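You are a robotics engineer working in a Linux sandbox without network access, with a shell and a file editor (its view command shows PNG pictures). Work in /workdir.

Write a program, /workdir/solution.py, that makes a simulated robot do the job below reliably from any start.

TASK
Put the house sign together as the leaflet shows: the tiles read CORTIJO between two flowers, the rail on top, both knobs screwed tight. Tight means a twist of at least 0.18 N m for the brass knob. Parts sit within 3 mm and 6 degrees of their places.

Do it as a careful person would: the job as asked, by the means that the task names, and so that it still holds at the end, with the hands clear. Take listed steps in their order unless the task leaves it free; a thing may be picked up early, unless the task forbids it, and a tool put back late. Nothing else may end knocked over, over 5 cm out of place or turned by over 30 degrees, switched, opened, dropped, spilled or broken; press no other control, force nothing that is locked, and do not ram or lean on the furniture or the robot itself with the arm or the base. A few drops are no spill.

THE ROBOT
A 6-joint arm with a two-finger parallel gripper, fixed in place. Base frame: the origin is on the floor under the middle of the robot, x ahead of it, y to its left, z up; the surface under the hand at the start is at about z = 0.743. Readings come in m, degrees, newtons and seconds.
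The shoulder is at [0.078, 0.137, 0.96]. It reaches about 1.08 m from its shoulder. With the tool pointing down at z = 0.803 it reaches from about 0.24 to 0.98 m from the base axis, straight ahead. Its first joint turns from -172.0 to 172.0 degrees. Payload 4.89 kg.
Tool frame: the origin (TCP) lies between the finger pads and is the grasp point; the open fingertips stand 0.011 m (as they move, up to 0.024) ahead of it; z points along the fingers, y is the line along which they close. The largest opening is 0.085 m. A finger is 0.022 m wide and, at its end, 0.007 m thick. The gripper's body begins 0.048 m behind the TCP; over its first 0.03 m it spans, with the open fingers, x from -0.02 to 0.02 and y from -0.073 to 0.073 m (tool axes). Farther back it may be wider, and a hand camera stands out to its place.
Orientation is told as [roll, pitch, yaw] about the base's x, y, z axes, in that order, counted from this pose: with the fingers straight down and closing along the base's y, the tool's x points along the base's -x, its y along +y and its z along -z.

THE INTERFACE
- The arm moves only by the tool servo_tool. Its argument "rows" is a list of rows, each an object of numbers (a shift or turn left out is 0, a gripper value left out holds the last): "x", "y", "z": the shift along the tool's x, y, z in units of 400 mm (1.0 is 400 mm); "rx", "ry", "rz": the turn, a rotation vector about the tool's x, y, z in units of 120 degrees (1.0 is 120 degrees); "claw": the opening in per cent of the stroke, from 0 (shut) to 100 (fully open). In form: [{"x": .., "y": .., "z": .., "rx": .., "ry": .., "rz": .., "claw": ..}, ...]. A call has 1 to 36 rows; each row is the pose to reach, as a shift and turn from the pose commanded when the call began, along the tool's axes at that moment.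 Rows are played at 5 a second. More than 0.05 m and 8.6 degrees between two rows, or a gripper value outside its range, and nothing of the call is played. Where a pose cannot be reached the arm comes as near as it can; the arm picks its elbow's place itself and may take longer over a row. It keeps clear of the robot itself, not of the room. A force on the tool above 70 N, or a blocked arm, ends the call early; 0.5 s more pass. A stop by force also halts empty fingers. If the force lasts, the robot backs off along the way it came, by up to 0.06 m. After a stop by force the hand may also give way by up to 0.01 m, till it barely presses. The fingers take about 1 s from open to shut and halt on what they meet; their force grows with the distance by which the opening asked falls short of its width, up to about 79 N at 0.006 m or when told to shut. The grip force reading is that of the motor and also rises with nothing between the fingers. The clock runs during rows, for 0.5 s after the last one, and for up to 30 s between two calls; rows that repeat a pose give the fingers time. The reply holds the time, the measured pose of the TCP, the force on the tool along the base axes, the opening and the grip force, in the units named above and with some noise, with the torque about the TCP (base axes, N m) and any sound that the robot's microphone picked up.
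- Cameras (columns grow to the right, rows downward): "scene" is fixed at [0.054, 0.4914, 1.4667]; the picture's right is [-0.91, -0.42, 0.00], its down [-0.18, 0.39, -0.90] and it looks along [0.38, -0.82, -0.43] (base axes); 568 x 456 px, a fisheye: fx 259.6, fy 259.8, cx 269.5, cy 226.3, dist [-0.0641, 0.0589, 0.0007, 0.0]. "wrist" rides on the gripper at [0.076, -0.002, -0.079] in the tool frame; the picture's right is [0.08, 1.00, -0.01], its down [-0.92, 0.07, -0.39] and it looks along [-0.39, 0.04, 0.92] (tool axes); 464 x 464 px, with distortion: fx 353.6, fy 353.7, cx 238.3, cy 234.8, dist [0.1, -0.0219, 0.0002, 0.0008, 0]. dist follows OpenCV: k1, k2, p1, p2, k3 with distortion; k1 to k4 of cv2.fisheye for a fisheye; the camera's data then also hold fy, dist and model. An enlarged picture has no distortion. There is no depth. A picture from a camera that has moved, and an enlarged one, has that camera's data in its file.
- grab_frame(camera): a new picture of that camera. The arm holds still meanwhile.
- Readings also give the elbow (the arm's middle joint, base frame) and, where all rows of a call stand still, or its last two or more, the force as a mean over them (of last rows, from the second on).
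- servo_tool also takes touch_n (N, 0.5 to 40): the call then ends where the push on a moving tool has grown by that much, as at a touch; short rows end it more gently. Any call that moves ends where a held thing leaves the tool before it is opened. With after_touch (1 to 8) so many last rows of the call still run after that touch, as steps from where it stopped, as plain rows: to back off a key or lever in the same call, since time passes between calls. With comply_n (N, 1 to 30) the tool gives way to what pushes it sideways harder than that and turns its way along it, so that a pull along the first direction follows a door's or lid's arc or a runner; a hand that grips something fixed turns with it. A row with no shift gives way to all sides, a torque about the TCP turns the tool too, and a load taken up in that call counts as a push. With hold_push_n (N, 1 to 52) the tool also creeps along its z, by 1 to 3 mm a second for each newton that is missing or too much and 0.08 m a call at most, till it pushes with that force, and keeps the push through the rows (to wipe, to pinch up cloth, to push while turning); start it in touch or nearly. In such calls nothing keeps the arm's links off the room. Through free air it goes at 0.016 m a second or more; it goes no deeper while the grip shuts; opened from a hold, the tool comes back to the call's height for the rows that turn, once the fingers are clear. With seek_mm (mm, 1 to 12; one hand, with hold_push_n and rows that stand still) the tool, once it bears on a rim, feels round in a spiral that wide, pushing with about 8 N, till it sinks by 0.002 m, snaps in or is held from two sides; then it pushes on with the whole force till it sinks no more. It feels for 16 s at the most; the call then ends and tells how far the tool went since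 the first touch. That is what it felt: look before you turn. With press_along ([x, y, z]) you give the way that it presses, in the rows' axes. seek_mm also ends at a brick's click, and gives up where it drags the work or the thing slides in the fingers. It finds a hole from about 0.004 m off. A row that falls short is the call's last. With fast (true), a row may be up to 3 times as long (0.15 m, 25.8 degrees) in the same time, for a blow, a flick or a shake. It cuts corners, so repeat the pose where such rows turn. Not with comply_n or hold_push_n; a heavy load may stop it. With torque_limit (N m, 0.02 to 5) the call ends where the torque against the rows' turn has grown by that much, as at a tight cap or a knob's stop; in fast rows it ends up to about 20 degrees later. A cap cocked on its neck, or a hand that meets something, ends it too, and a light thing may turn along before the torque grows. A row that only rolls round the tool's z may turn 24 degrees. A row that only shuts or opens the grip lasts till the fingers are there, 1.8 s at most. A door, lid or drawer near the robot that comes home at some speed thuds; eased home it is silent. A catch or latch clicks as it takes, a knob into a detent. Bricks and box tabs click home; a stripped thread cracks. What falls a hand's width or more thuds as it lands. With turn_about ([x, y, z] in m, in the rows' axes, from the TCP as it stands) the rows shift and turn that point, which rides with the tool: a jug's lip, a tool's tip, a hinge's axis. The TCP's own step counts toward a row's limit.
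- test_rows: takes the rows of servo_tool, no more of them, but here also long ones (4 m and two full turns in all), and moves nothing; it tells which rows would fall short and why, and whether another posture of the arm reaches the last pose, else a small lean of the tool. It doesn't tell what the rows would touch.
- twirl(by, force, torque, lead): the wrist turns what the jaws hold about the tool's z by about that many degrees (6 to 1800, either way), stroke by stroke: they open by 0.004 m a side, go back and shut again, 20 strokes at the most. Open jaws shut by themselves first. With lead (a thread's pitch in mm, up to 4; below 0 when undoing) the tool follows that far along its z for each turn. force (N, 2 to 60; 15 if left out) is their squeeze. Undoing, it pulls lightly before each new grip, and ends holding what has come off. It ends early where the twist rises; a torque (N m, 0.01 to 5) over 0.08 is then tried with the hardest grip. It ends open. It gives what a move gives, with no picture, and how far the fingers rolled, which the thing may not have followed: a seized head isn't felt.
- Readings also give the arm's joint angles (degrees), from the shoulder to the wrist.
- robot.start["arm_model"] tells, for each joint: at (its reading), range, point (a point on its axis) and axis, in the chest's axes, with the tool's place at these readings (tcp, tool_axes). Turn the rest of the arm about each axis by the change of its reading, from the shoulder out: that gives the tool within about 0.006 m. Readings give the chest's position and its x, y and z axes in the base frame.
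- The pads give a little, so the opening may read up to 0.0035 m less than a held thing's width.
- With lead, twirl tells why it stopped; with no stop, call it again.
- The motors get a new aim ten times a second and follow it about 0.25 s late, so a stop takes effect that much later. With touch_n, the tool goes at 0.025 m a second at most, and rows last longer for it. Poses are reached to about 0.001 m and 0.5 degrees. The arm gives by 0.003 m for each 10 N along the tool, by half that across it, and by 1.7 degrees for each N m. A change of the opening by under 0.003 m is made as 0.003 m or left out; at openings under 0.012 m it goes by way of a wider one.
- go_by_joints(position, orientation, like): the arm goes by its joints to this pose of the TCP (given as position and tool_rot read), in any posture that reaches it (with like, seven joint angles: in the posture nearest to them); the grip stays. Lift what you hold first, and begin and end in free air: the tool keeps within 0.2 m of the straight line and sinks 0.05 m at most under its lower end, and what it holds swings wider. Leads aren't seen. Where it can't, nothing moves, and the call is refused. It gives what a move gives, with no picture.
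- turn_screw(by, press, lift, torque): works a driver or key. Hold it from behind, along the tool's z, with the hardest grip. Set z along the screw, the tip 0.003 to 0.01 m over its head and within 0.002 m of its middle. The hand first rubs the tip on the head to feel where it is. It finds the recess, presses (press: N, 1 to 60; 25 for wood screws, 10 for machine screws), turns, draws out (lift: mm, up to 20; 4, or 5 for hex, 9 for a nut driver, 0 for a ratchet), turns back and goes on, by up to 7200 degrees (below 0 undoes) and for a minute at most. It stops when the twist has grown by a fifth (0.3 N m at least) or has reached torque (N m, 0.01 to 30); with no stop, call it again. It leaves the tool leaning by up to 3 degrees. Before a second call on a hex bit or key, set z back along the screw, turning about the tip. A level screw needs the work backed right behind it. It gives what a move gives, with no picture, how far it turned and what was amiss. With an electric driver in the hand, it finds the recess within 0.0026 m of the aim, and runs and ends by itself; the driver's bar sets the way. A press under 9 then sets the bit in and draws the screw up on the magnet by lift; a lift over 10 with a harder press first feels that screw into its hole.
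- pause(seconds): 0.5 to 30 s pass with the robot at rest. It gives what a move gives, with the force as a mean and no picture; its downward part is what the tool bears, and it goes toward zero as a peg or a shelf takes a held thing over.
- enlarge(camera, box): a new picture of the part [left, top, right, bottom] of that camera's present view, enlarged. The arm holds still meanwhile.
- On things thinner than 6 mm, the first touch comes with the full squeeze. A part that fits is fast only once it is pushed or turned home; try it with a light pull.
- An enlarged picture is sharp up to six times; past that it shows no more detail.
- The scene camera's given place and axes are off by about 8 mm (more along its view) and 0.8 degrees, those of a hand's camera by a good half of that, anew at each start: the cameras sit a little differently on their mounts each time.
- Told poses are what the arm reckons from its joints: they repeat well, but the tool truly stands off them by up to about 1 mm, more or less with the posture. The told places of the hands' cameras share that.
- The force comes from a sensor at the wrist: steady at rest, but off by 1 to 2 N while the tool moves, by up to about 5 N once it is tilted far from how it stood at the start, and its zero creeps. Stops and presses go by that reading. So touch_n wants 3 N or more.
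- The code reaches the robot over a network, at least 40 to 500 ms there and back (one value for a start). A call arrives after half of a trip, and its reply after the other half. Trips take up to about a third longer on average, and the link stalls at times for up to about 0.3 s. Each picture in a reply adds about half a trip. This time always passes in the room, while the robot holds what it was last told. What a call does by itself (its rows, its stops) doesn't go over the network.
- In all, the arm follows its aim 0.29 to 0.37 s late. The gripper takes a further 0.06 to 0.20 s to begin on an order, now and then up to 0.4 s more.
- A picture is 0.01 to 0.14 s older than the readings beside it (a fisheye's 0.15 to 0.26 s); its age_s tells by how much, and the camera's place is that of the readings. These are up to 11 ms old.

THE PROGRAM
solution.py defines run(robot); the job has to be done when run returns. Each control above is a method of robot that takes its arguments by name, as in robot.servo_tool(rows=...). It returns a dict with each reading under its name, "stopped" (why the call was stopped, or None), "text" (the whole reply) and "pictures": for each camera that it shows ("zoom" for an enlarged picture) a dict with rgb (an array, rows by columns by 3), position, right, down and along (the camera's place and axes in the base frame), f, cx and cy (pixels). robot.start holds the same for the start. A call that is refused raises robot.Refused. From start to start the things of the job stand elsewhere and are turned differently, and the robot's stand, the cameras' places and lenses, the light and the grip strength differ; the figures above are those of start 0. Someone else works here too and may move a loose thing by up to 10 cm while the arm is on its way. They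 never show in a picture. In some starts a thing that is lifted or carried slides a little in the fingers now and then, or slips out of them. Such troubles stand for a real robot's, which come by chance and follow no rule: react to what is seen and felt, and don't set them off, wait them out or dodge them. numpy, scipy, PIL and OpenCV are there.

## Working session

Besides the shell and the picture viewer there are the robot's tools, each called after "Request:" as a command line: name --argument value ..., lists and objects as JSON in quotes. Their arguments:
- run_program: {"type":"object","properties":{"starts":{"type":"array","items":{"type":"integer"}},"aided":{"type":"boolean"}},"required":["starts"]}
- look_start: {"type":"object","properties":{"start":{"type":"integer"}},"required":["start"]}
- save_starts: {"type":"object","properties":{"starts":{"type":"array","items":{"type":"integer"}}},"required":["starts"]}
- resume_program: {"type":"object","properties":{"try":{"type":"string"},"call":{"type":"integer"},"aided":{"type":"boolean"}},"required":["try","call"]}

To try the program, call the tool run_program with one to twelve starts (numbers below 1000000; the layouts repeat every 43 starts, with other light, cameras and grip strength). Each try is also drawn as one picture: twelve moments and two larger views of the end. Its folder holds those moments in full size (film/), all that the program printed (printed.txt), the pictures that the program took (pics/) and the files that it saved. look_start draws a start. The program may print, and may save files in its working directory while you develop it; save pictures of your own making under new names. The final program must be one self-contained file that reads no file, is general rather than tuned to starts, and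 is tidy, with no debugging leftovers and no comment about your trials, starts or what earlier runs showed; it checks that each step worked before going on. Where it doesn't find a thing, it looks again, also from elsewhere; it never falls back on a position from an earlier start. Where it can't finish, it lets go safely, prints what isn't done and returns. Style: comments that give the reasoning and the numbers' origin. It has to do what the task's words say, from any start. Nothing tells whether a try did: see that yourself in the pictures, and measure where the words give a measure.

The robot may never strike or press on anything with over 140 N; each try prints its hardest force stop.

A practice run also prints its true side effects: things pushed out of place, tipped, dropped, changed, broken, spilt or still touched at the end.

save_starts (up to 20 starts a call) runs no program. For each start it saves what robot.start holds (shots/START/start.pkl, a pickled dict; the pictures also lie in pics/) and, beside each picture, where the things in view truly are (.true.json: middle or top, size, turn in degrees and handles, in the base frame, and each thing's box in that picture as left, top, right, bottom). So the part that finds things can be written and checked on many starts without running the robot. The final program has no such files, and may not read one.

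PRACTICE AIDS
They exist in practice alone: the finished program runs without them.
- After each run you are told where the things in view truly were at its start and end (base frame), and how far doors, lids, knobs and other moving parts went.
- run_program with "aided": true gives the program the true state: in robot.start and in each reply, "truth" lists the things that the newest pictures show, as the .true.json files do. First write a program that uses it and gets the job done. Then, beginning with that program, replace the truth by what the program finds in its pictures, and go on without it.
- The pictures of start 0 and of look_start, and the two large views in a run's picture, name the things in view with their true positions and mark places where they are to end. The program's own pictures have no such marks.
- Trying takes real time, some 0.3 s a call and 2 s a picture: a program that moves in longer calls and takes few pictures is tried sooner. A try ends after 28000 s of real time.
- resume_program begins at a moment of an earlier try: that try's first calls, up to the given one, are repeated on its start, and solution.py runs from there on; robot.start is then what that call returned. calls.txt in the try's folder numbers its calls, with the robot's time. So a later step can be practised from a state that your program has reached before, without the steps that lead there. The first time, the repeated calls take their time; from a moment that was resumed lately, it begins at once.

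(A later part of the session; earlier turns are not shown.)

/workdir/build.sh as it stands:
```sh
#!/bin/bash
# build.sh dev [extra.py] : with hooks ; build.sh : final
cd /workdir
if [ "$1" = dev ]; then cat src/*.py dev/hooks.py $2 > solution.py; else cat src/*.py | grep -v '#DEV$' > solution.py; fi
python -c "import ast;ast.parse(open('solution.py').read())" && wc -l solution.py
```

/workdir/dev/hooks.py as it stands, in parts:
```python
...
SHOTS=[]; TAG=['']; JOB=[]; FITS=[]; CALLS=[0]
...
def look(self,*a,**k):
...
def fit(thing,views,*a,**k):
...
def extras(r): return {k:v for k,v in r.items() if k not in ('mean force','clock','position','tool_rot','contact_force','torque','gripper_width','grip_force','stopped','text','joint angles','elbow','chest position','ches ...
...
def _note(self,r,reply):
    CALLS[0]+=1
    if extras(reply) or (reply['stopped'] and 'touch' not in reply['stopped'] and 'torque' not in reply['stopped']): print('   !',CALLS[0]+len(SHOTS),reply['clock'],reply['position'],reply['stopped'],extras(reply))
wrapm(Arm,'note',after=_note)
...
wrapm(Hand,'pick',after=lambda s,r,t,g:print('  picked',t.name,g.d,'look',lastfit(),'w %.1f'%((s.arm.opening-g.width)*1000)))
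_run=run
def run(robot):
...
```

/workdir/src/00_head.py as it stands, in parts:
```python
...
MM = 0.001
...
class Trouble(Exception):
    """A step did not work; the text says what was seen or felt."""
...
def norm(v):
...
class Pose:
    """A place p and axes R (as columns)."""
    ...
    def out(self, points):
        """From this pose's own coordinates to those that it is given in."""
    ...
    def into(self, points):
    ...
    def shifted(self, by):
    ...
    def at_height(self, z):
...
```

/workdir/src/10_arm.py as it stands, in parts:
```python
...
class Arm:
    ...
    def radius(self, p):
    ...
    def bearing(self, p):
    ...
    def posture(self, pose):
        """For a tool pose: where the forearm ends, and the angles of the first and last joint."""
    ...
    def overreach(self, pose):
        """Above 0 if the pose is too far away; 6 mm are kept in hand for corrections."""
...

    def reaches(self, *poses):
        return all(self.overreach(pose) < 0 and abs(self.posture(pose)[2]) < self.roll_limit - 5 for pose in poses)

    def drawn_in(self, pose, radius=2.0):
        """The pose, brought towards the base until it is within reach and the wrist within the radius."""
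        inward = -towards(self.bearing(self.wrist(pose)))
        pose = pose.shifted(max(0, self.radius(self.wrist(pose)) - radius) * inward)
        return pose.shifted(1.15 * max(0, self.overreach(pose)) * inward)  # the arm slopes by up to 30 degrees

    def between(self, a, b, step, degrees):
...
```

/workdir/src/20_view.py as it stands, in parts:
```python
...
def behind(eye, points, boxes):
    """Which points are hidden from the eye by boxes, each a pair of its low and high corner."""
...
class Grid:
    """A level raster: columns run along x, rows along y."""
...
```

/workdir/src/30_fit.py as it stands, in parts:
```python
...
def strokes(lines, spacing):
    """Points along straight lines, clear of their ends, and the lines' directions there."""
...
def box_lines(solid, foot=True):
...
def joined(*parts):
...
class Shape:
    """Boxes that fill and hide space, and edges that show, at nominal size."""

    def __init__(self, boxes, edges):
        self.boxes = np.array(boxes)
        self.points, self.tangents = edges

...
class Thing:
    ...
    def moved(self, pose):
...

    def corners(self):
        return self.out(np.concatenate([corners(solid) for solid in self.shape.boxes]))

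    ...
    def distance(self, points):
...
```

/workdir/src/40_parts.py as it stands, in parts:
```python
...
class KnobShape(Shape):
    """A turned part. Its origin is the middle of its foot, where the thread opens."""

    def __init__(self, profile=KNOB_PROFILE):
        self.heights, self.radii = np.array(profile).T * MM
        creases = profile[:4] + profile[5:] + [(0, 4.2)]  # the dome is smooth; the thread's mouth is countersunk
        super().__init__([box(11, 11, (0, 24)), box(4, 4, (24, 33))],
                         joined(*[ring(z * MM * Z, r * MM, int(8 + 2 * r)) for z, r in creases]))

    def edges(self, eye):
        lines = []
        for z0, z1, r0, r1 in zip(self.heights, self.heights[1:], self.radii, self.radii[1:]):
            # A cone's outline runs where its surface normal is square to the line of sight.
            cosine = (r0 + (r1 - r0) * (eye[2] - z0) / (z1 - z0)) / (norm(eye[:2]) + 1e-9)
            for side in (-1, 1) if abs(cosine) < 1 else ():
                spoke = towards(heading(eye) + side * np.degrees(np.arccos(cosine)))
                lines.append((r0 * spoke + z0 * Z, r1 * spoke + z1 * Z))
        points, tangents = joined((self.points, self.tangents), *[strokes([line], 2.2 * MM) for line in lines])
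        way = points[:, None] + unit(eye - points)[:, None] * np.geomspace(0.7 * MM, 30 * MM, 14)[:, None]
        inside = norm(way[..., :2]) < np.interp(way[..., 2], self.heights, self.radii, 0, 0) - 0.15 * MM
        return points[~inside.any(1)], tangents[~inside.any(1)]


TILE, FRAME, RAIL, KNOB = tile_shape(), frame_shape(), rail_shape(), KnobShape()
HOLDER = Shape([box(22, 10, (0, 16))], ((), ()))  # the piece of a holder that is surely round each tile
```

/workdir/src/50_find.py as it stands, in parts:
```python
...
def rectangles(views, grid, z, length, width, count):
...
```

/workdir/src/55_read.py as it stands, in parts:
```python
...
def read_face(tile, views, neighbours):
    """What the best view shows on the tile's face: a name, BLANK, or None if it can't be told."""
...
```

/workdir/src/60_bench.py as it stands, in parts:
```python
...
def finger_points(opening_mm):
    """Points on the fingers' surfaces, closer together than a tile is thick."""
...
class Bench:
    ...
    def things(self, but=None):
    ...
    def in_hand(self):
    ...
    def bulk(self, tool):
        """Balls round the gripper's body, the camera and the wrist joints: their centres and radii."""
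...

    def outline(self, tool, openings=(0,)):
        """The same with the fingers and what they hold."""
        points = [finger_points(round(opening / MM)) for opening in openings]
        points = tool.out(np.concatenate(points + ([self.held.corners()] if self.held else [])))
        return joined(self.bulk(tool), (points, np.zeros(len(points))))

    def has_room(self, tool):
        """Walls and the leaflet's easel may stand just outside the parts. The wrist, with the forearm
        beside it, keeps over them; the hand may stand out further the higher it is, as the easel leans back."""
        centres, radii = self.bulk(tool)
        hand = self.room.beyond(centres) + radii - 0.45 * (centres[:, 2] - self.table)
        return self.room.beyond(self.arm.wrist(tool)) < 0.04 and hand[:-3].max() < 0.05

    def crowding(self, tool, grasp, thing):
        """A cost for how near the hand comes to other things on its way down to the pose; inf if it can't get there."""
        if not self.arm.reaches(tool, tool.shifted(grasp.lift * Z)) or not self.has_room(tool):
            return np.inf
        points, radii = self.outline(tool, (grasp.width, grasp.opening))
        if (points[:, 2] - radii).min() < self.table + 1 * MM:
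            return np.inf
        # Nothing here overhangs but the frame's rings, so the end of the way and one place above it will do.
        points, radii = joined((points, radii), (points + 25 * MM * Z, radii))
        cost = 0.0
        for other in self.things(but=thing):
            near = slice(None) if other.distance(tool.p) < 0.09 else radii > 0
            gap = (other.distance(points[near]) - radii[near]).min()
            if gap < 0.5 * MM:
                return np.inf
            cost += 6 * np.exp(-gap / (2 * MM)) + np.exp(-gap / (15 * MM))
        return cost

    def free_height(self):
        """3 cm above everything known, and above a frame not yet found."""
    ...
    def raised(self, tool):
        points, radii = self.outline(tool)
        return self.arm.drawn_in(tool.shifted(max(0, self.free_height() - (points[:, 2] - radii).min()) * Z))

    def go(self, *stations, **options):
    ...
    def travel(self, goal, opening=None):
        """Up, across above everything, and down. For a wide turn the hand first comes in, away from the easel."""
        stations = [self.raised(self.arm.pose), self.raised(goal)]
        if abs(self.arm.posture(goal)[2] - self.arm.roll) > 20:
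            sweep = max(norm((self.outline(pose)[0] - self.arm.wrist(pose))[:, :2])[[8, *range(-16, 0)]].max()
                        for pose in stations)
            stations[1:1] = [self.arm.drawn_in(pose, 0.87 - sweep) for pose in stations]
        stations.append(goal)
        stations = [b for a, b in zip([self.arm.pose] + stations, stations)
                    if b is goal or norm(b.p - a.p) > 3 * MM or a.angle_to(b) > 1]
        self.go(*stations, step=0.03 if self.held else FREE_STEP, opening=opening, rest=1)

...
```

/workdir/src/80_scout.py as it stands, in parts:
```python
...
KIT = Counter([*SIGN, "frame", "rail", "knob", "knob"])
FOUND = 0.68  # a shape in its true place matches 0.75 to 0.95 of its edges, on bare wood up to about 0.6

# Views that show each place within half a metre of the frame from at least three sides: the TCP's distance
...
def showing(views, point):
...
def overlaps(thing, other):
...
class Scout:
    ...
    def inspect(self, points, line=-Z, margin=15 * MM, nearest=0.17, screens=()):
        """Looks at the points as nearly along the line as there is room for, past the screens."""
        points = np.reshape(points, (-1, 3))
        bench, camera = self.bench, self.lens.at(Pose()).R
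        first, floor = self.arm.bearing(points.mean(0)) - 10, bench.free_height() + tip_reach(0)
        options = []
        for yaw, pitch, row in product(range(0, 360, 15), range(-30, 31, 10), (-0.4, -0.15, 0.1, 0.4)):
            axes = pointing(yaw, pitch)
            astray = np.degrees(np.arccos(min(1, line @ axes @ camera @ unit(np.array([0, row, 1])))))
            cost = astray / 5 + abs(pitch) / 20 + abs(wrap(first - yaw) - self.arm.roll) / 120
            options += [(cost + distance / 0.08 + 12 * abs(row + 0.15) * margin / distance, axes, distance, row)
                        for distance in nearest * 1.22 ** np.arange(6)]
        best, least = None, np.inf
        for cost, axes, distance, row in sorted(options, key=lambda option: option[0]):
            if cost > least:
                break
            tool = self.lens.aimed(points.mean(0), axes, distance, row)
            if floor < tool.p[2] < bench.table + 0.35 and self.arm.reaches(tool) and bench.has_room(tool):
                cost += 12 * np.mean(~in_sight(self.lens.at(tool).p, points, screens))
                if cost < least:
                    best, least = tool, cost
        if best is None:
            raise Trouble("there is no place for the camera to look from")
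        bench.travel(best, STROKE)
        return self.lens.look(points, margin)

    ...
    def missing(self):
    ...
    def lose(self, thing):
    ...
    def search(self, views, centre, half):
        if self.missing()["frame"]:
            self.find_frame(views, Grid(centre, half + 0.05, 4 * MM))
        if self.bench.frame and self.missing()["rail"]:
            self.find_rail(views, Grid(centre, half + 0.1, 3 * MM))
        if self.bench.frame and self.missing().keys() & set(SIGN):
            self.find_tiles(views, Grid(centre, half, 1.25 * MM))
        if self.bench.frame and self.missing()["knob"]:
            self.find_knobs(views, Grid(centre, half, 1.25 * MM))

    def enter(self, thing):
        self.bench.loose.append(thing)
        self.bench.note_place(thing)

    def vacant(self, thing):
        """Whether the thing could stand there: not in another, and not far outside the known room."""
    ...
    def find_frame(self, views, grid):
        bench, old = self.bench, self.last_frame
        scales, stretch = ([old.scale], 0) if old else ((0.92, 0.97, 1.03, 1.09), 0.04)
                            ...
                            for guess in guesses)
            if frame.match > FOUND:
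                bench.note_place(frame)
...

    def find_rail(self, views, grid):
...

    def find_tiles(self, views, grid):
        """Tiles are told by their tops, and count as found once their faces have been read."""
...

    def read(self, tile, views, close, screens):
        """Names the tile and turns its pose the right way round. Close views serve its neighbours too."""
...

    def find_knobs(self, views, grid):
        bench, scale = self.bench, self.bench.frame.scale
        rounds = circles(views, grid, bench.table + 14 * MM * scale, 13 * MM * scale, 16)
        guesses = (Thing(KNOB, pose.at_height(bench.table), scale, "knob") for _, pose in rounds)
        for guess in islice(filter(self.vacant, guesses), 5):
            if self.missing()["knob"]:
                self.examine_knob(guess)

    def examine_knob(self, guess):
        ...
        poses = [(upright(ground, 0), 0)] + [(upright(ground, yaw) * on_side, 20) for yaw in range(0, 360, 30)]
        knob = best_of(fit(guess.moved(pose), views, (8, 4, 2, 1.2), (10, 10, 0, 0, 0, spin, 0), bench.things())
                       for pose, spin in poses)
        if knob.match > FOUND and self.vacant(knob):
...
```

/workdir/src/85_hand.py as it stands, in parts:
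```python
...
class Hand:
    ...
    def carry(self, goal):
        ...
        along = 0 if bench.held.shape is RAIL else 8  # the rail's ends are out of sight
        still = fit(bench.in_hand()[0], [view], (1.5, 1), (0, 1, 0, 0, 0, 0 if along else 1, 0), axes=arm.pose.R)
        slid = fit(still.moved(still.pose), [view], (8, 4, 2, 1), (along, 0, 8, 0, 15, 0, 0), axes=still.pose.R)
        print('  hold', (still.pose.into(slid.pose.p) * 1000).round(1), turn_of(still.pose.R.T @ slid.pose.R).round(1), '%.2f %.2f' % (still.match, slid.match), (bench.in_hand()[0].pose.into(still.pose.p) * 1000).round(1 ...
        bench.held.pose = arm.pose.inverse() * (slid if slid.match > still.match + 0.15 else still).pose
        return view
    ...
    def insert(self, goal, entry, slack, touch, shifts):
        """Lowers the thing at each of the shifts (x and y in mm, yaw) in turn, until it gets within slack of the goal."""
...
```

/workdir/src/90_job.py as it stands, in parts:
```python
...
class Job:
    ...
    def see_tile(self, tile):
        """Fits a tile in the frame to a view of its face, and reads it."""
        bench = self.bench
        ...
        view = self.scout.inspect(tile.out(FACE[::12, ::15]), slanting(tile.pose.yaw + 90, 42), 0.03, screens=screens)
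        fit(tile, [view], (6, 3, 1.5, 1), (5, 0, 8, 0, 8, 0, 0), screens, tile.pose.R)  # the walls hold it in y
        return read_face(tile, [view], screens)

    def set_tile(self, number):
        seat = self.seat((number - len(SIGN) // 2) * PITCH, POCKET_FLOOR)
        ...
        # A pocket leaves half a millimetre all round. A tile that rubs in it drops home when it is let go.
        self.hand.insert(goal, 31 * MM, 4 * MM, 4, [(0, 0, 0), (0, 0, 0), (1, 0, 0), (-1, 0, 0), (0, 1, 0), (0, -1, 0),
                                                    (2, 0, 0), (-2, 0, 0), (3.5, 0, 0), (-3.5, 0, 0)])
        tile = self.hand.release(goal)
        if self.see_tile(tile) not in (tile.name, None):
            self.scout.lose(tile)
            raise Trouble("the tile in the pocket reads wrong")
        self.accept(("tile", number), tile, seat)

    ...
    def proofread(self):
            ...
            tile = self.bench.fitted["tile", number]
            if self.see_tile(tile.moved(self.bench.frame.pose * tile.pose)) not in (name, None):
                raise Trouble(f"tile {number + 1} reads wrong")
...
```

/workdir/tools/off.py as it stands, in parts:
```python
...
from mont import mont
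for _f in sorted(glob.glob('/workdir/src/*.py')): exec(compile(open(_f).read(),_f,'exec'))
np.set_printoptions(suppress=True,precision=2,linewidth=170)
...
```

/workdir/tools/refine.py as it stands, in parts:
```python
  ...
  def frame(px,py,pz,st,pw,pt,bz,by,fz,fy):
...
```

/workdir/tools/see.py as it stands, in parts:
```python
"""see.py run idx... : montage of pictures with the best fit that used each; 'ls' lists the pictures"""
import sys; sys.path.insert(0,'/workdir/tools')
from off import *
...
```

View /tmp/a.png

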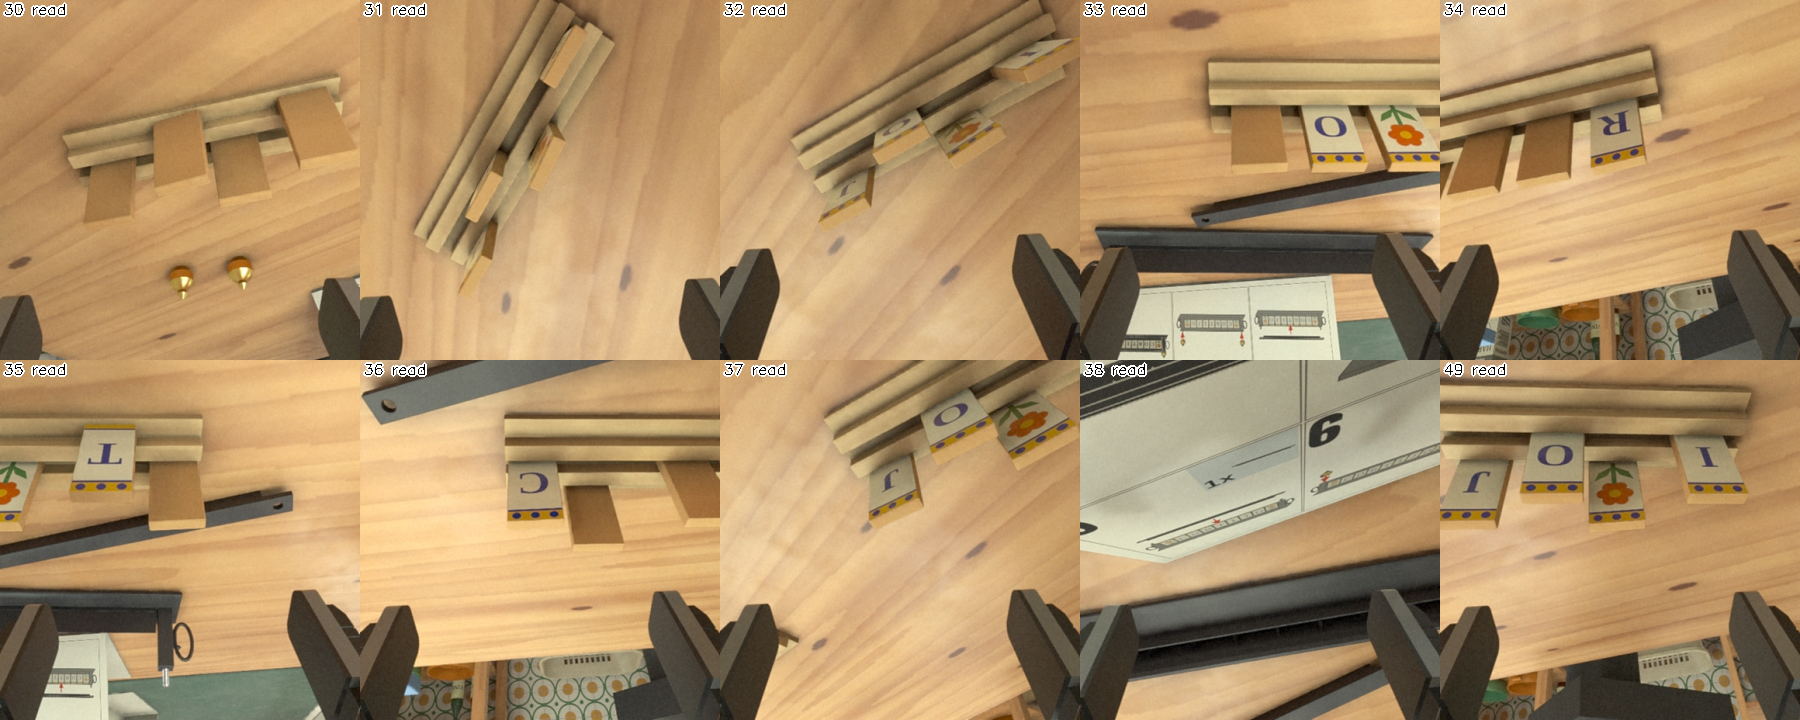

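```bash
cd /workdir && cat > tools/ed.py <<'E'
import glob
def sub(old,new,count=1):
    hits=[p for p in sorted(glob.glob('/workdir/src/*.py')+['/workdir/dev/hooks.py']) if old in open(p).read()]
    assert len(hits)==1 or (hits and count==0),(hits,old[:80])
    for p in hits:
        s=open(p).read(); assert count==0 or s.count(old)==count,(s.count(old),old[:80])
        open(p,'w').write(s.replace(old,new))
def span(a,b,new):
    hits=[p for p in sorted(glob.glob('/workdir/src/*.py')) if a in open(p).read()]
    assert len(hits)==1,(hits,a); s=open(hits[0]).read(); i=s.index(a); j=s.index(b,i+1) if b else len(s)
    open(hits[0],'w').write(s[:i]+new+s[j:])
E
python - <<'E'
import sys; sys.path.insert(0,'/workdir/tools')
from ed import *
# per-shape threshold
sub('''    def __init__(self, boxes, edges):
        self.boxes = np.array(boxes)''','''    enough = 0.68  # in its true place a shape matches over 0.8 of its edges, elsewhere seldom 0.65

    def __init__(self, boxes, edges):
        self.boxes = np.array(boxes)''')
sub('''where the thread opens."""
''','''where the thread opens."""

    enough = 0.54  # brass mirrors the wood round it, so it may match only 0.6; bare wood gives up to 0.5
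''')
sub("    def corners(self):",'''    def seen(self, allowance=0.0):
        """Whether the last fit found it. Where it was expected, a little less evidence will do."""
        return self.match > self.shape.enough - allowance

    def corners(self):''')
sub("FOUND = 0.68  # a shape in its true place matches 0.75 to 0.95 of its edges, on bare wood up to about 0.6\n","")
import re,glob
for p in glob.glob('/workdir/src/[89]*.py'):
    s=open(p).read()
    s=re.sub(r'if (\S.*)\.match < FOUND - (0\.\d)',r'if not \1.seen(\2)',s); s=s.replace('.match > FOUND','.seen()'); assert 'FOUND' not in s
    open(p,'w').write(s)
span("    def reaches(","    def drawn_in(",'''    def reaches(self, *poses):
        for pose in poses:
            wrist = self.wrist(pose)
            nearest = 0.45 if self.bearing(wrist) > 50 else 0.33  # on the left the elbow meets the camera's mast
            if self.radius(wrist) < nearest or self.overreach(pose) > 0 or abs(self.posture(pose)[2]) > self.roll_limit - 5:
                return False
        return True

''')
span("    def outline(","    def has_room(",'''    def outermost(self, tool):
        """Points that stick out below and to the sides: of the fingers, the camera and what is held."""
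        fingers = corners(box(12, 50, (0, 24)))
        camera = self.lens.at(Pose()).out(corners(box(22, 22, (-30, 5))))
        return tool.out(np.concatenate([fingers, camera] + ([self.held.corners()] if self.held else [])))

''')
sub('''        points, radii = self.outline(tool, (grasp.width, grasp.opening))
''','''        fingers = tool.out(np.concatenate([finger_points(round(gap / MM)) for gap in (grasp.width, grasp.opening)]))
        points, radii = joined(self.bulk(tool), (fingers, np.zeros(len(fingers))))
''')
sub('''        points, radii = self.outline(tool)
        return self.arm.drawn_in(tool.shifted(max(0, self.free_height() - (points[:, 2] - radii).min()) * Z))
''','''        return self.arm.drawn_in(tool.shifted(max(0, self.free_height() - self.outermost(tool)[:, 2].min()) * Z))
''')
sub('''            sweep = max(norm((self.outline(pose)[0] - self.arm.wrist(pose))[:, :2])[[8, *range(-16, 0)]].max()
                        for pose in stations)
''','''            sweep = max(norm((self.outermost(pose) - self.arm.wrist(pose))[:, :2]).max() for pose in stations)
''')
sub("(-0.4, -0.15, 0.1, 0.4)):","(-0.4, -0.15, 0.1, 0.3, 0.5)):")
sub("cost = astray / 5 + abs(pitch)","cost = astray / 12 + (astray / 10) ** 2 + abs(pitch)")
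span("        if self.bench.frame and self.missing()[\"rail\"]:","    def enter(",'''        if not self.bench.frame:
            return
        if self.missing()["rail"]:
            self.find_rail(views, Grid(centre, half + 0.1, 3 * MM))
        # The tiles are read last: by then it is known that there is room to look at them from behind.
        grid, count = Grid(centre, half, 1.25 * MM), sum(self.missing()[name] for name in set(SIGN))
        tiles = self.guess_tiles(views, grid) if count else []
        if self.missing()["knob"]:
            self.find_knobs(views, grid, tiles[:count])
        self.read_tiles(tiles, count, views)

''')
span("    def find_tiles(","    def read(",'''    def guess_tiles(self, views, grid):
        """Tiles are told by their tops. They count as found only once their faces have been read."""
        scale, foot = self.bench.frame.scale, self.bench.table + 5.5 * MM  # in a holder
        tops = rectangles(views, grid, foot + TILE_HEIGHT * MM * scale, TILE_WIDTH * MM * scale,
                          TILE_THICK * MM * scale, 20)
        guesses = [fit(Thing(TILE, pose.at_height(foot), scale), showing(views, pose.p), (4, 2, 1.2), AT_ANY_HEIGHT)
                   for _, pose in tops]
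        return [tile for tile in guesses if tile.seen() and self.vacant(tile)]

    def read_tiles(self, guesses, count, views):
        bench, close, likely = self.bench, [], guesses[:count]
        for tile in 2 * likely + guesses[count:count + 2]:  # a second round profits from the views of the first
            if self.missing().keys() & set(SIGN) and self.vacant(tile):
                self.read(tile, views, close, bench.things() + [other for other in likely if not overlaps(tile, other)])
                if self.missing()[tile.name]:
                    self.enter(tile)
                    bench.holders.append(Thing(HOLDER, tile.pose.at_height(bench.table), tile.scale))

''')
sub("def find_knobs(self, views, grid):","def find_knobs(self, views, grid, tiles):")
sub('''"knob") for _, pose in rounds)
''','''"knob") for _, pose in rounds
                   if all(tile.distance(pose.p) > 0.02 for tile in tiles))
''')
sub("(10, 10, 0, 0, 0, spin, 0), bench.things())\n","(10, 10, 0, 0, 0, spin, 0))\n")
span("        fit(tile, [view], (6, 3, 1.5, 1), (5, 0, 8, 0, 8, 0, 0)","    def set_tile(",'''        # The walls hold it in y. Its glazed border could pass for its top, but it reads only at its true height.
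        for rise in (0, 4, 8, 12):
            seen = fit(tile.moved(tile.pose.shifted(rise * MM * Z)), [view], (3, 1.5, 1), (3, 0, 3, 0, 4, 0, 0),
                       screens, tile.pose.R)
            seen.name = read_face(seen, [view], screens)
            if seen.name in SIGN:
                break
        return seen

''')
sub('''"""Fits a tile in the frame to a view of its face, and reads it."""''','''"""A tile in the frame as a view of its face shows it: where it sits, and what it reads."""''')
sub('''        if self.see_tile(tile) not in (tile.name, None):
            self.scout.lose(tile)
            raise Trouble("the tile in the pocket reads wrong")
''','''        seen = self.see_tile(tile)
        tile.pose, tile.match = seen.pose, seen.match * (seen.name == tile.name)
''')
sub("tile.pose)) not in (name, None):","tile.pose)).name != name:")
sub("self.hand.insert(goal, 31 * MM, 4 * MM, 4, [(0, 0, 0), (0, 0, 0),","self.hand.insert(goal, 31 * MM, 4 * MM, 7, [(0, 0, 0),")
sub("        still = fit(bench.in_hand()[0], [view], (1.5, 1)","""        held = bench.in_hand()[0]
        if along: self.lens.look(held.corners(), 0.012)  #DEV
        held.shape = WHOLE_TILE if held.shape is TILE else held.shape
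        still = fit(held, [view], (1.5, 1)""")
sub("still.match + 0.15","still.match + 0.25")
sub("(bench.in_hand()[0].pose.into(still.pose.p) * 1000).round(1))","(bench.in_hand()[0].pose.into(still.pose.p) * 1000).round(1), true_hold(bench))")
sub("HOLDER = Shape(","""WHOLE_TILE = Shape(TILE.boxes, joined(*[strokes([line], norm(line[1] - line[0]) / 6.5) for line in box_lines(TILE.boxes[0])]))
HOLDER = Shape(""")
sub("    if extras(reply) or (reply['stopped'] and 'touch' not in reply['stopped'] and 'torque' not in reply['stopped']): print('   !',CALLS[0]+len(SHOTS),reply['clock'],reply['position'],reply['stopped'],extras(reply))",
"    e={k:v for k,v in extras(reply).items() if 'changed by as much' not in str(v) and 'torque grew' not in str(v)}\n    if e: print('   !',CALLS[0]+len(SHOTS),reply['clock'],reply['position'],reply['gripper_width'],str(e)[:170])")
sub("_run=run","""def true_hold(b):
    t=b.in_hand()[0]; c=[u for u in SHOTS[-1]['truth'] or [] if norm(np.array(u['centre'])-t.middle)<0.03]
    if not c: return ''
    d=(c[0]['centre']-t.middle)@t.pose.R*1000-[0,0,{KNOB:4.5,RAIL:-3.75}.get(t.shape,0)]
    return 'TRUE %s tilt %s'%(d.round(1),c[0]['tilt'])+(' SLIP' if norm(d)>2.8 or 1<c[0]['tilt']<88 else '')
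_run=run""")
E
./build.sh dev
```

```text
1897 solution.py
```

Request:
run_program --starts '[1,10,6,0,13,16,36,21,33,4]' --aided true

```text
start 1: the program ran to its end; ended at 1122 s after 478 calls; force stops 0; side effects: none; picture: runs/018_start1/film.png
truly, at the start (base frame, m): iron sign frame middle [0.669, 0.261, 0.781], turned 3.0 degrees; flower tile middle [0.737, 0.582, 0.771], turned -73.0 degrees; letter c tile middle [0.571, 0.1, 0.771], turned -89.0 degrees; letter o tile middle [0.572, 0.053, 0.771], turned 91.0 degrees; letter r tile middle [0.572, -0.04, 0.771], turned 90.0 degrees; letter t tile middle [0.765, 0.493, 0.771], turned -73.0 degrees; letter i tile middle [0.724, 0.626, 0.771], turned 107.0 degrees; letter j tile middle [0.71, 0.671, 0.771], turned 106.0 degrees; letter o tile middle [0.572, 0.007, 0.771], turned -89.0 degrees; flower tile middle [0.751, 0.537, 0.771], turned 107.0 degrees; top rail middle [0.839, 0.543, 0.74], turned -85.0 degrees; brass knob middle [0.774, 0.07, 0.751], turned -124.0 degrees; brass knob middle [0.756, -0.031, 0.747], turned -6.0 degrees; short tile holder middle [0.572, 0.03, 0.741], turned -90.0 degrees
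truly, at the end (base frame, m): iron sign frame middle [0.669, 0.26, 0.781], turned 3.0 degrees; flower tile middle [0.812, 0.267, 0.778], turned 3.0 degrees; letter c tile middle [0.563, 0.255, 0.778], turned 3.0 degrees; letter o tile middle [0.598, 0.257, 0.778], turned 2.0 degrees; letter r tile middle [0.635, 0.259, 0.778], turned 2.0 degrees; letter t tile middle [0.67, 0.26, 0.778], turned 3.0 degrees; letter i tile middle [0.705, 0.262, 0.778], turned 3.0 degrees; letter j tile middle [0.741, 0.263, 0.778], turned 3.0 degrees; letter o tile middle [0.776, 0.265, 0.778], turned 3.0 degrees; flower tile middle [0.527, 0.253, 0.778], turned 3.0 degrees; top rail middle [0.67, 0.26, 0.809], turned -177.0 degrees; brass knob middle [0.499, 0.253, 0.833], turned 53.0 degrees; brass knob middle [0.84, 0.268, 0.833], turned 171.0 degrees; short tile holder middle [0.572, 0.03, 0.741], turned -90.0 degrees
tool got
  picked knob x0 g9 d8 t0 l0 look [ 0.5 -0.8  0. ] [0. 0. 0.] m 0.90 w -0.4
  hold [ 0.4  0.  -9.8] [-0.  -0.8  0. ] 0.45 0.89 [-0.  -0.4  0. ] TRUE [ -0.4  -0.2 -10.4] tilt 1 SLIP
  over [ 0.2 -0.3  0. ] 0.86
  lower [0.2 0.2 3.6] stopped in row 7: the force on the tool changed by as much as was asked; the commanded pose now lies on the row's line, as far along as the tool got
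   ! 390 931.9 [0.8408, 0.2695, 0.8598] 0.0264 {'the tool went since the first touch': [0.0024, -0.0024, -0.0001]}
  seek 931.9 [0.8408, 0.2695, 0.8598] [-0.1, 0.9, 170.1] F [0.27, -0.06, 7.33] T [-0.05, -0.02, 0.03] w 0.0264 43.8 {'the tool went since the first touch': [0.0024, -0.0024, -0.0001]}
   [ 1.9 -2.7 -1.3] clock: 931.9
position: [0.8408, 0.2695, 0.8598]
tool_rot: [-0.1, 0.9, 170.1]
contact_force: [2.7, 4.5, 8.7]
mean force: [0.27, -0.06, 7.33]
torque: [-0.05, -0.02, 0.03]
gripper_width: 0.0264
grip_force: 43.8
joint angles: [9.8, 52.6, 0.0, 54.9, 108.3, 90.2, -160.3]
elbow: [0.392, 0.0639, 1.2179]
joi
  turned 939.5 [0.8395, 0.267, 0.8589] [0.2, 0.3, -155.4] F [1.7, -2.1, 3.0] T [0.03, 0.09, 0.04] w 0.0264 43.4 
   [ 0.6 -5.2 -2.2] None
  pulled 943.5 [0.8395, 0.2672, 0.8589] [0.2, 0.2, -155.4] F [-1.0, -0.7, -1.3] T [0.02, 0.0, 0.04] w 0.0264 43.9 {'stopped in row 10': "the force on the tool changed by as much as was asked; the commanded pose now lies on the row's line, as far along as the tool got"}
   [ 0.6 -5.  -2.2] stopped in row 10: the force on the tool changed by as much as was asked; the commanded pose now lies on the row's line, as far along as the tool got
== tightening the right knob call 395 pic 98 t 946.9 real 691
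  measure frame [ 0.8 -2.3  0. ] [ 0.    0.   -0.89] m 0.94
  stroke 165.0 0.0259 4.4 [ 0.2 -0.8  0.3] [0.06 0.01 0.  ] None
  stroke 164.9 0.0264 16.1 [-0.2 -0.2  0.1] [ 0.08 -0.01  0.01] None
  stroke 165.6 0.0259 4.1 [ 2.1 -1.5  0.1] [ 0.   -0.04  0.04] None
  stroke 165.1 0.0259 4.7 [-4.1 -1.   1.1] [ 0.09  0.02 -0.01] None
  stroke 164.8 0.0264 16.6 [-0.1 -0.2  0. ] [ 0.03 -0.02  0.01] None
  stroke -137.9 0.0264 15.4 [0.6 0.  0.6] [-0.05  0.06 -0.01] stopped in row 4: the torque grew by the amount asked; the commanded pose is now the measured one
  twists [0.01 0.05 0.18 0.19 0.25 0.3  0.28 0.42 0.37] 0.01
  gap [-0.2  0.6  0.6] 0.91
Knob tightened to 0.37 N m.
== the last check of the tiles call 454 pic 102 t 1087.5 real 799
  measure frame [0.1 0.7 0. ] [0.   0.   0.07] m 0.93
The sign is put together.
real 817 pics 114 calls 364

start 10: the program ran to its end; ended at 1145 s after 548 calls; force stops 0; side effects: none; picture: runs/018_start10/film.png
truly, at the start (base frame, m): iron sign frame middle [0.722, 0.226, 0.773], turned 20.0 degrees; flower tile middle [0.666, -0.046, 0.765], turned 60.0 degrees; letter c tile middle [0.826, 0.425, 0.765], turned 109.0 degrees; letter o tile middle [0.789, 0.482, 0.765], turned 104.0 degrees; letter r tile middle [0.706, 0.025, 0.765], turned -119.0 degrees; letter t tile middle [0.686, -0.01, 0.765], turned -117.0 degrees; letter i tile middle [0.838, 0.385, 0.765], turned 105.0 degrees; letter j tile middle [0.791, 0.544, 0.765], turned 105.0 degrees; letter o tile middle [0.815, 0.464, 0.765], turned 106.0 degrees; flower tile middle [0.727, 0.061, 0.765], turned -119.0 degrees; top rail middle [0.94, 0.494, 0.737], turned -94.0 degrees; brass knob middle [0.893, 0.027, 0.746], turned -102.0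 degrees; brass knob middle [0.788, -0.062, 0.746], turned -115.0 degrees
truly, at the end (base frame, m): iron sign frame middle [0.719, 0.226, 0.773], turned 20.0 degrees; flower tile middle [0.837, 0.269, 0.77], turned 20.0 degrees; letter c tile middle [0.63, 0.194, 0.77], turned 20.0 degrees; letter o tile middle [0.808, 0.258, 0.77], turned 20.0 degrees; letter r tile middle [0.689, 0.215, 0.77], turned 20.0 degrees; letter t tile middle [0.719, 0.226, 0.77], turned 20.0 degrees; letter i tile middle [0.749, 0.237, 0.77], turned 20.0 degrees; letter j tile middle [0.778, 0.247, 0.77], turned 20.0 degrees; letter o tile middle [0.659, 0.205, 0.77], turned 20.0 degrees; flower tile middle [0.601, 0.184, 0.77], turned 20.0 degrees; top rail middle [0.72, 0.227, 0.798], turned -160.0 degrees; brass knob middle [0.861, 0.277, 0.819], turned -148.0 degrees; brass knob middle [0.577, 0.175, 0.819], turned -159.0 degrees; short tile holder middle [0.696, 0.008, 0.738], turned -120.0 degrees
 -0.04] m 0.92
   ! 444 965.0 [0.8612, 0.2771, 0.8296] 0.0231 {'stopped in row 1': 'the held thing left the tool; the commanded pose is now the measured one'}
   ! 445 967.2 [0.8623, 0.2778, 0.8296] 0.0231 {'stopped in row 5': 'the held thing left the tool; the commanded pose is now the measured one'}
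  stroke -101.0 0.0231 8.9 [ 6.3  4.  -0.4] [-0.01 -0.07  0.  ] stopped in row 5: the held thing left the tool; the commanded pose is now the measured one
  stroke 165.7 0.0231 12.1 [ 0.4 -2.7  1.2] [ 0.01 -0.02  0.03] None
  stroke 165.5 0.0231 7.8 [ 1.  -2.   0.7] [-0.11  0.16  0.05] None
  stroke 164.8 0.0231 9.9 [3.8 1.5 0.5] [0.03 0.02 0.05] None
   ! 465 1016.1 [0.8614, 0.2776, 0.8309] 0.0231 {'stopped in row 5': 'the held thing left the tool; the commanded pose is now the measured one'}
  stroke -93.2 0.0231 10.5 [-0.1 -0.9  0.2] [-0.02  0.17  0.04] stopped in row 5: the held thing left the tool; the commanded pose is now the measured one
  stroke 165.2 0.0231 10.2 [0.4 0.5 0.9] [0.01 0.06 0.03] None
   ! 475 1035.7 [0.8615, 0.2776, 0.832] 0.0231 {'stopped in row 5': 'the held thing left the tool; the commanded pose is now the measured one'}
  stroke -100.3 0.0231 9.2 [0.6 0.3 0.4] [0.02 0.01 0.04] stopped in row 5: the held thing left the tool; the commanded pose is now the measured one
  stroke 165.0 0.0231 10.1 [0.4 0.6 0.7] [-0.06  0.08  0.05] None
  stroke 164.9 0.0231 12.1 [ 0.8  0.7 -0.1] [-0.08  0.12  0.03] None
   ! 490 1068.0 [0.8614, 0.2777, 0.8316] 0.0231 {'stopped in row 2': 'the held thing left the tool; the commanded pose is now the measured one'}
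  stroke -138.0 0.0231 20.1 [0.3 0.3 0.5] [-0.03  0.05  0.04] stopped in row 2: the held thing left the tool; the commanded pose is now the measured one
   ! 495 1074.0 [0.8614, 0.2778, 0.8316] 0.0231 {'stopped in row 4': 'the held thing left the tool; the commanded pose is now the measured one'}
  stroke -119.3 0.0231 25.5 [0.7 0.7 0.3] [-0.04  0.07  0.04] stopped in row 4: the held thing left the tool; the commanded pose is now the measured one
  stroke -39.0 0.0231 12.5 [0.7 0.  0.5] [ 0.03  0.08 -0.06] stopped in row 10: the torque grew by the amount asked; the commanded pose is now the measured one
  twists [0.1  0.15 0.18 0.19 0.2  0.27 0.31 0.28 0.39 0.36] 0.01
  gap [-0.8  0.3 -0.1] 0.90
Knob tightened to 0.36 N m.
== the last check of the tiles call 524 pic 106 t 1117.4 real 798
  measure frame [-0.7  0.4  0. ] [0.  0.  0.1] m 0.92
The sign is put together.
real 813 pics 118 calls 430

start 6: the program ran to its end; ended at 1496 s after 650 calls; force stops 0; side effects: none; picture: runs/018_start6/film.png
truly, at the start (base frame, m): iron sign frame middle [0.475, 0.682, 0.782], turned 128.0 degrees; flower tile middle [0.584, 0.296, 0.772], turned 122.0 degrees; letter c tile middle [0.205, 0.67, 0.772], turned 135.0 degrees; letter o tile middle [0.305, 0.559, 0.772], turned -48.0 degrees; letter r tile middle [0.336, 0.525, 0.772], turned 135.0 degrees; letter t tile middle [0.215, 0.625, 0.772], turned -48.0 degrees; letter i tile middle [0.626, 0.258, 0.772], turned 116.0 degrees; letter j tile middle [0.549, 0.371, 0.772], turned 117.0 degrees; letter o tile middle [0.588, 0.337, 0.772], turned 117.0 degrees; flower tile middle [0.274, 0.593, 0.772], turned -48.0 degrees; top rail middle [0.322, 0.67, 0.742], turned -32.0 degrees;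 brass knob middle [0.749, 0.401, 0.752], turned -37.0 degrees; long tile holder middle [0.274, 0.593, 0.743], turned -48.0 degrees
truly, at the end (base frame, m): iron sign frame middle [0.477, 0.679, 0.782], turned 128.0 degrees; flower tile middle [0.562, 0.569, 0.779], turned 128.0 degrees; letter c tile middle [0.541, 0.596, 0.779], turned 128.0 degrees; letter o tile middle [0.52, 0.624, 0.779], turned 128.0 degrees; letter r tile middle [0.498, 0.652, 0.779], turned 128.0 degrees; letter t tile middle [0.477, 0.68, 0.779], turned 128.0 degrees; letter i tile middle [0.626, 0.258, 0.772], turned 116.0 degrees; letter j tile middle [0.549, 0.371, 0.772], turned 117.0 degrees; letter o tile middle [0.588, 0.337, 0.772], turned 117.0 degrees; flower tile middle [0.273, 0.592, 0.772], turned -47.0 degrees; top rail middle [0.322, 0.67, 0.742], turned -32.0 degrees; brass knob middle [0.749, 0.401, 0.752], turned -37.0 degrees; long tile holder middle [0.273, 0.592, 0.743], turned -47.0 degrees
  8.1] stopped in row 3: the force on the tool changed by as much as was asked; the commanded pose now lies on the row's line, as far along as the tool got
  hold [-4.  -0.  -8.2] [0.  2.5 0. ] 0.78 0.95 [0.  0.5 0. ] TRUE [-2.7  0.8 -7.1] tilt 2 SLIP
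  lower [-0.2  0.5  8.2] stopped in row 3: the force on the tool changed by as much as was asked; the commanded pose now lies on the row's line, as far along as the tool got
  picked T x0 g7 d9 t0 l0 look [-3.3 -0.   0. ] [ 0.    0.   -0.04] m 0.90 w 0.1
  hold [1.6 0.  2.9] [-0.  -3.6 -0. ] 0.84 0.89 [-0.  -0.5 -0. ] TRUE [0.5 0.2 0.1] tilt 0
  over [ 0.  -0.3  0. ] 0.87
  lower [ 0.8 -1.1  9. ] stopped in row 15: the force on the tool changed by as much as was asked; the commanded pose now lies on the row's line, as far along as the tool got
  lower [ 1.2 -1.3  9.2] stopped in row 15: the force on the tool changed by as much as was asked; the commanded pose now lies on the row's line, as far along as the tool got
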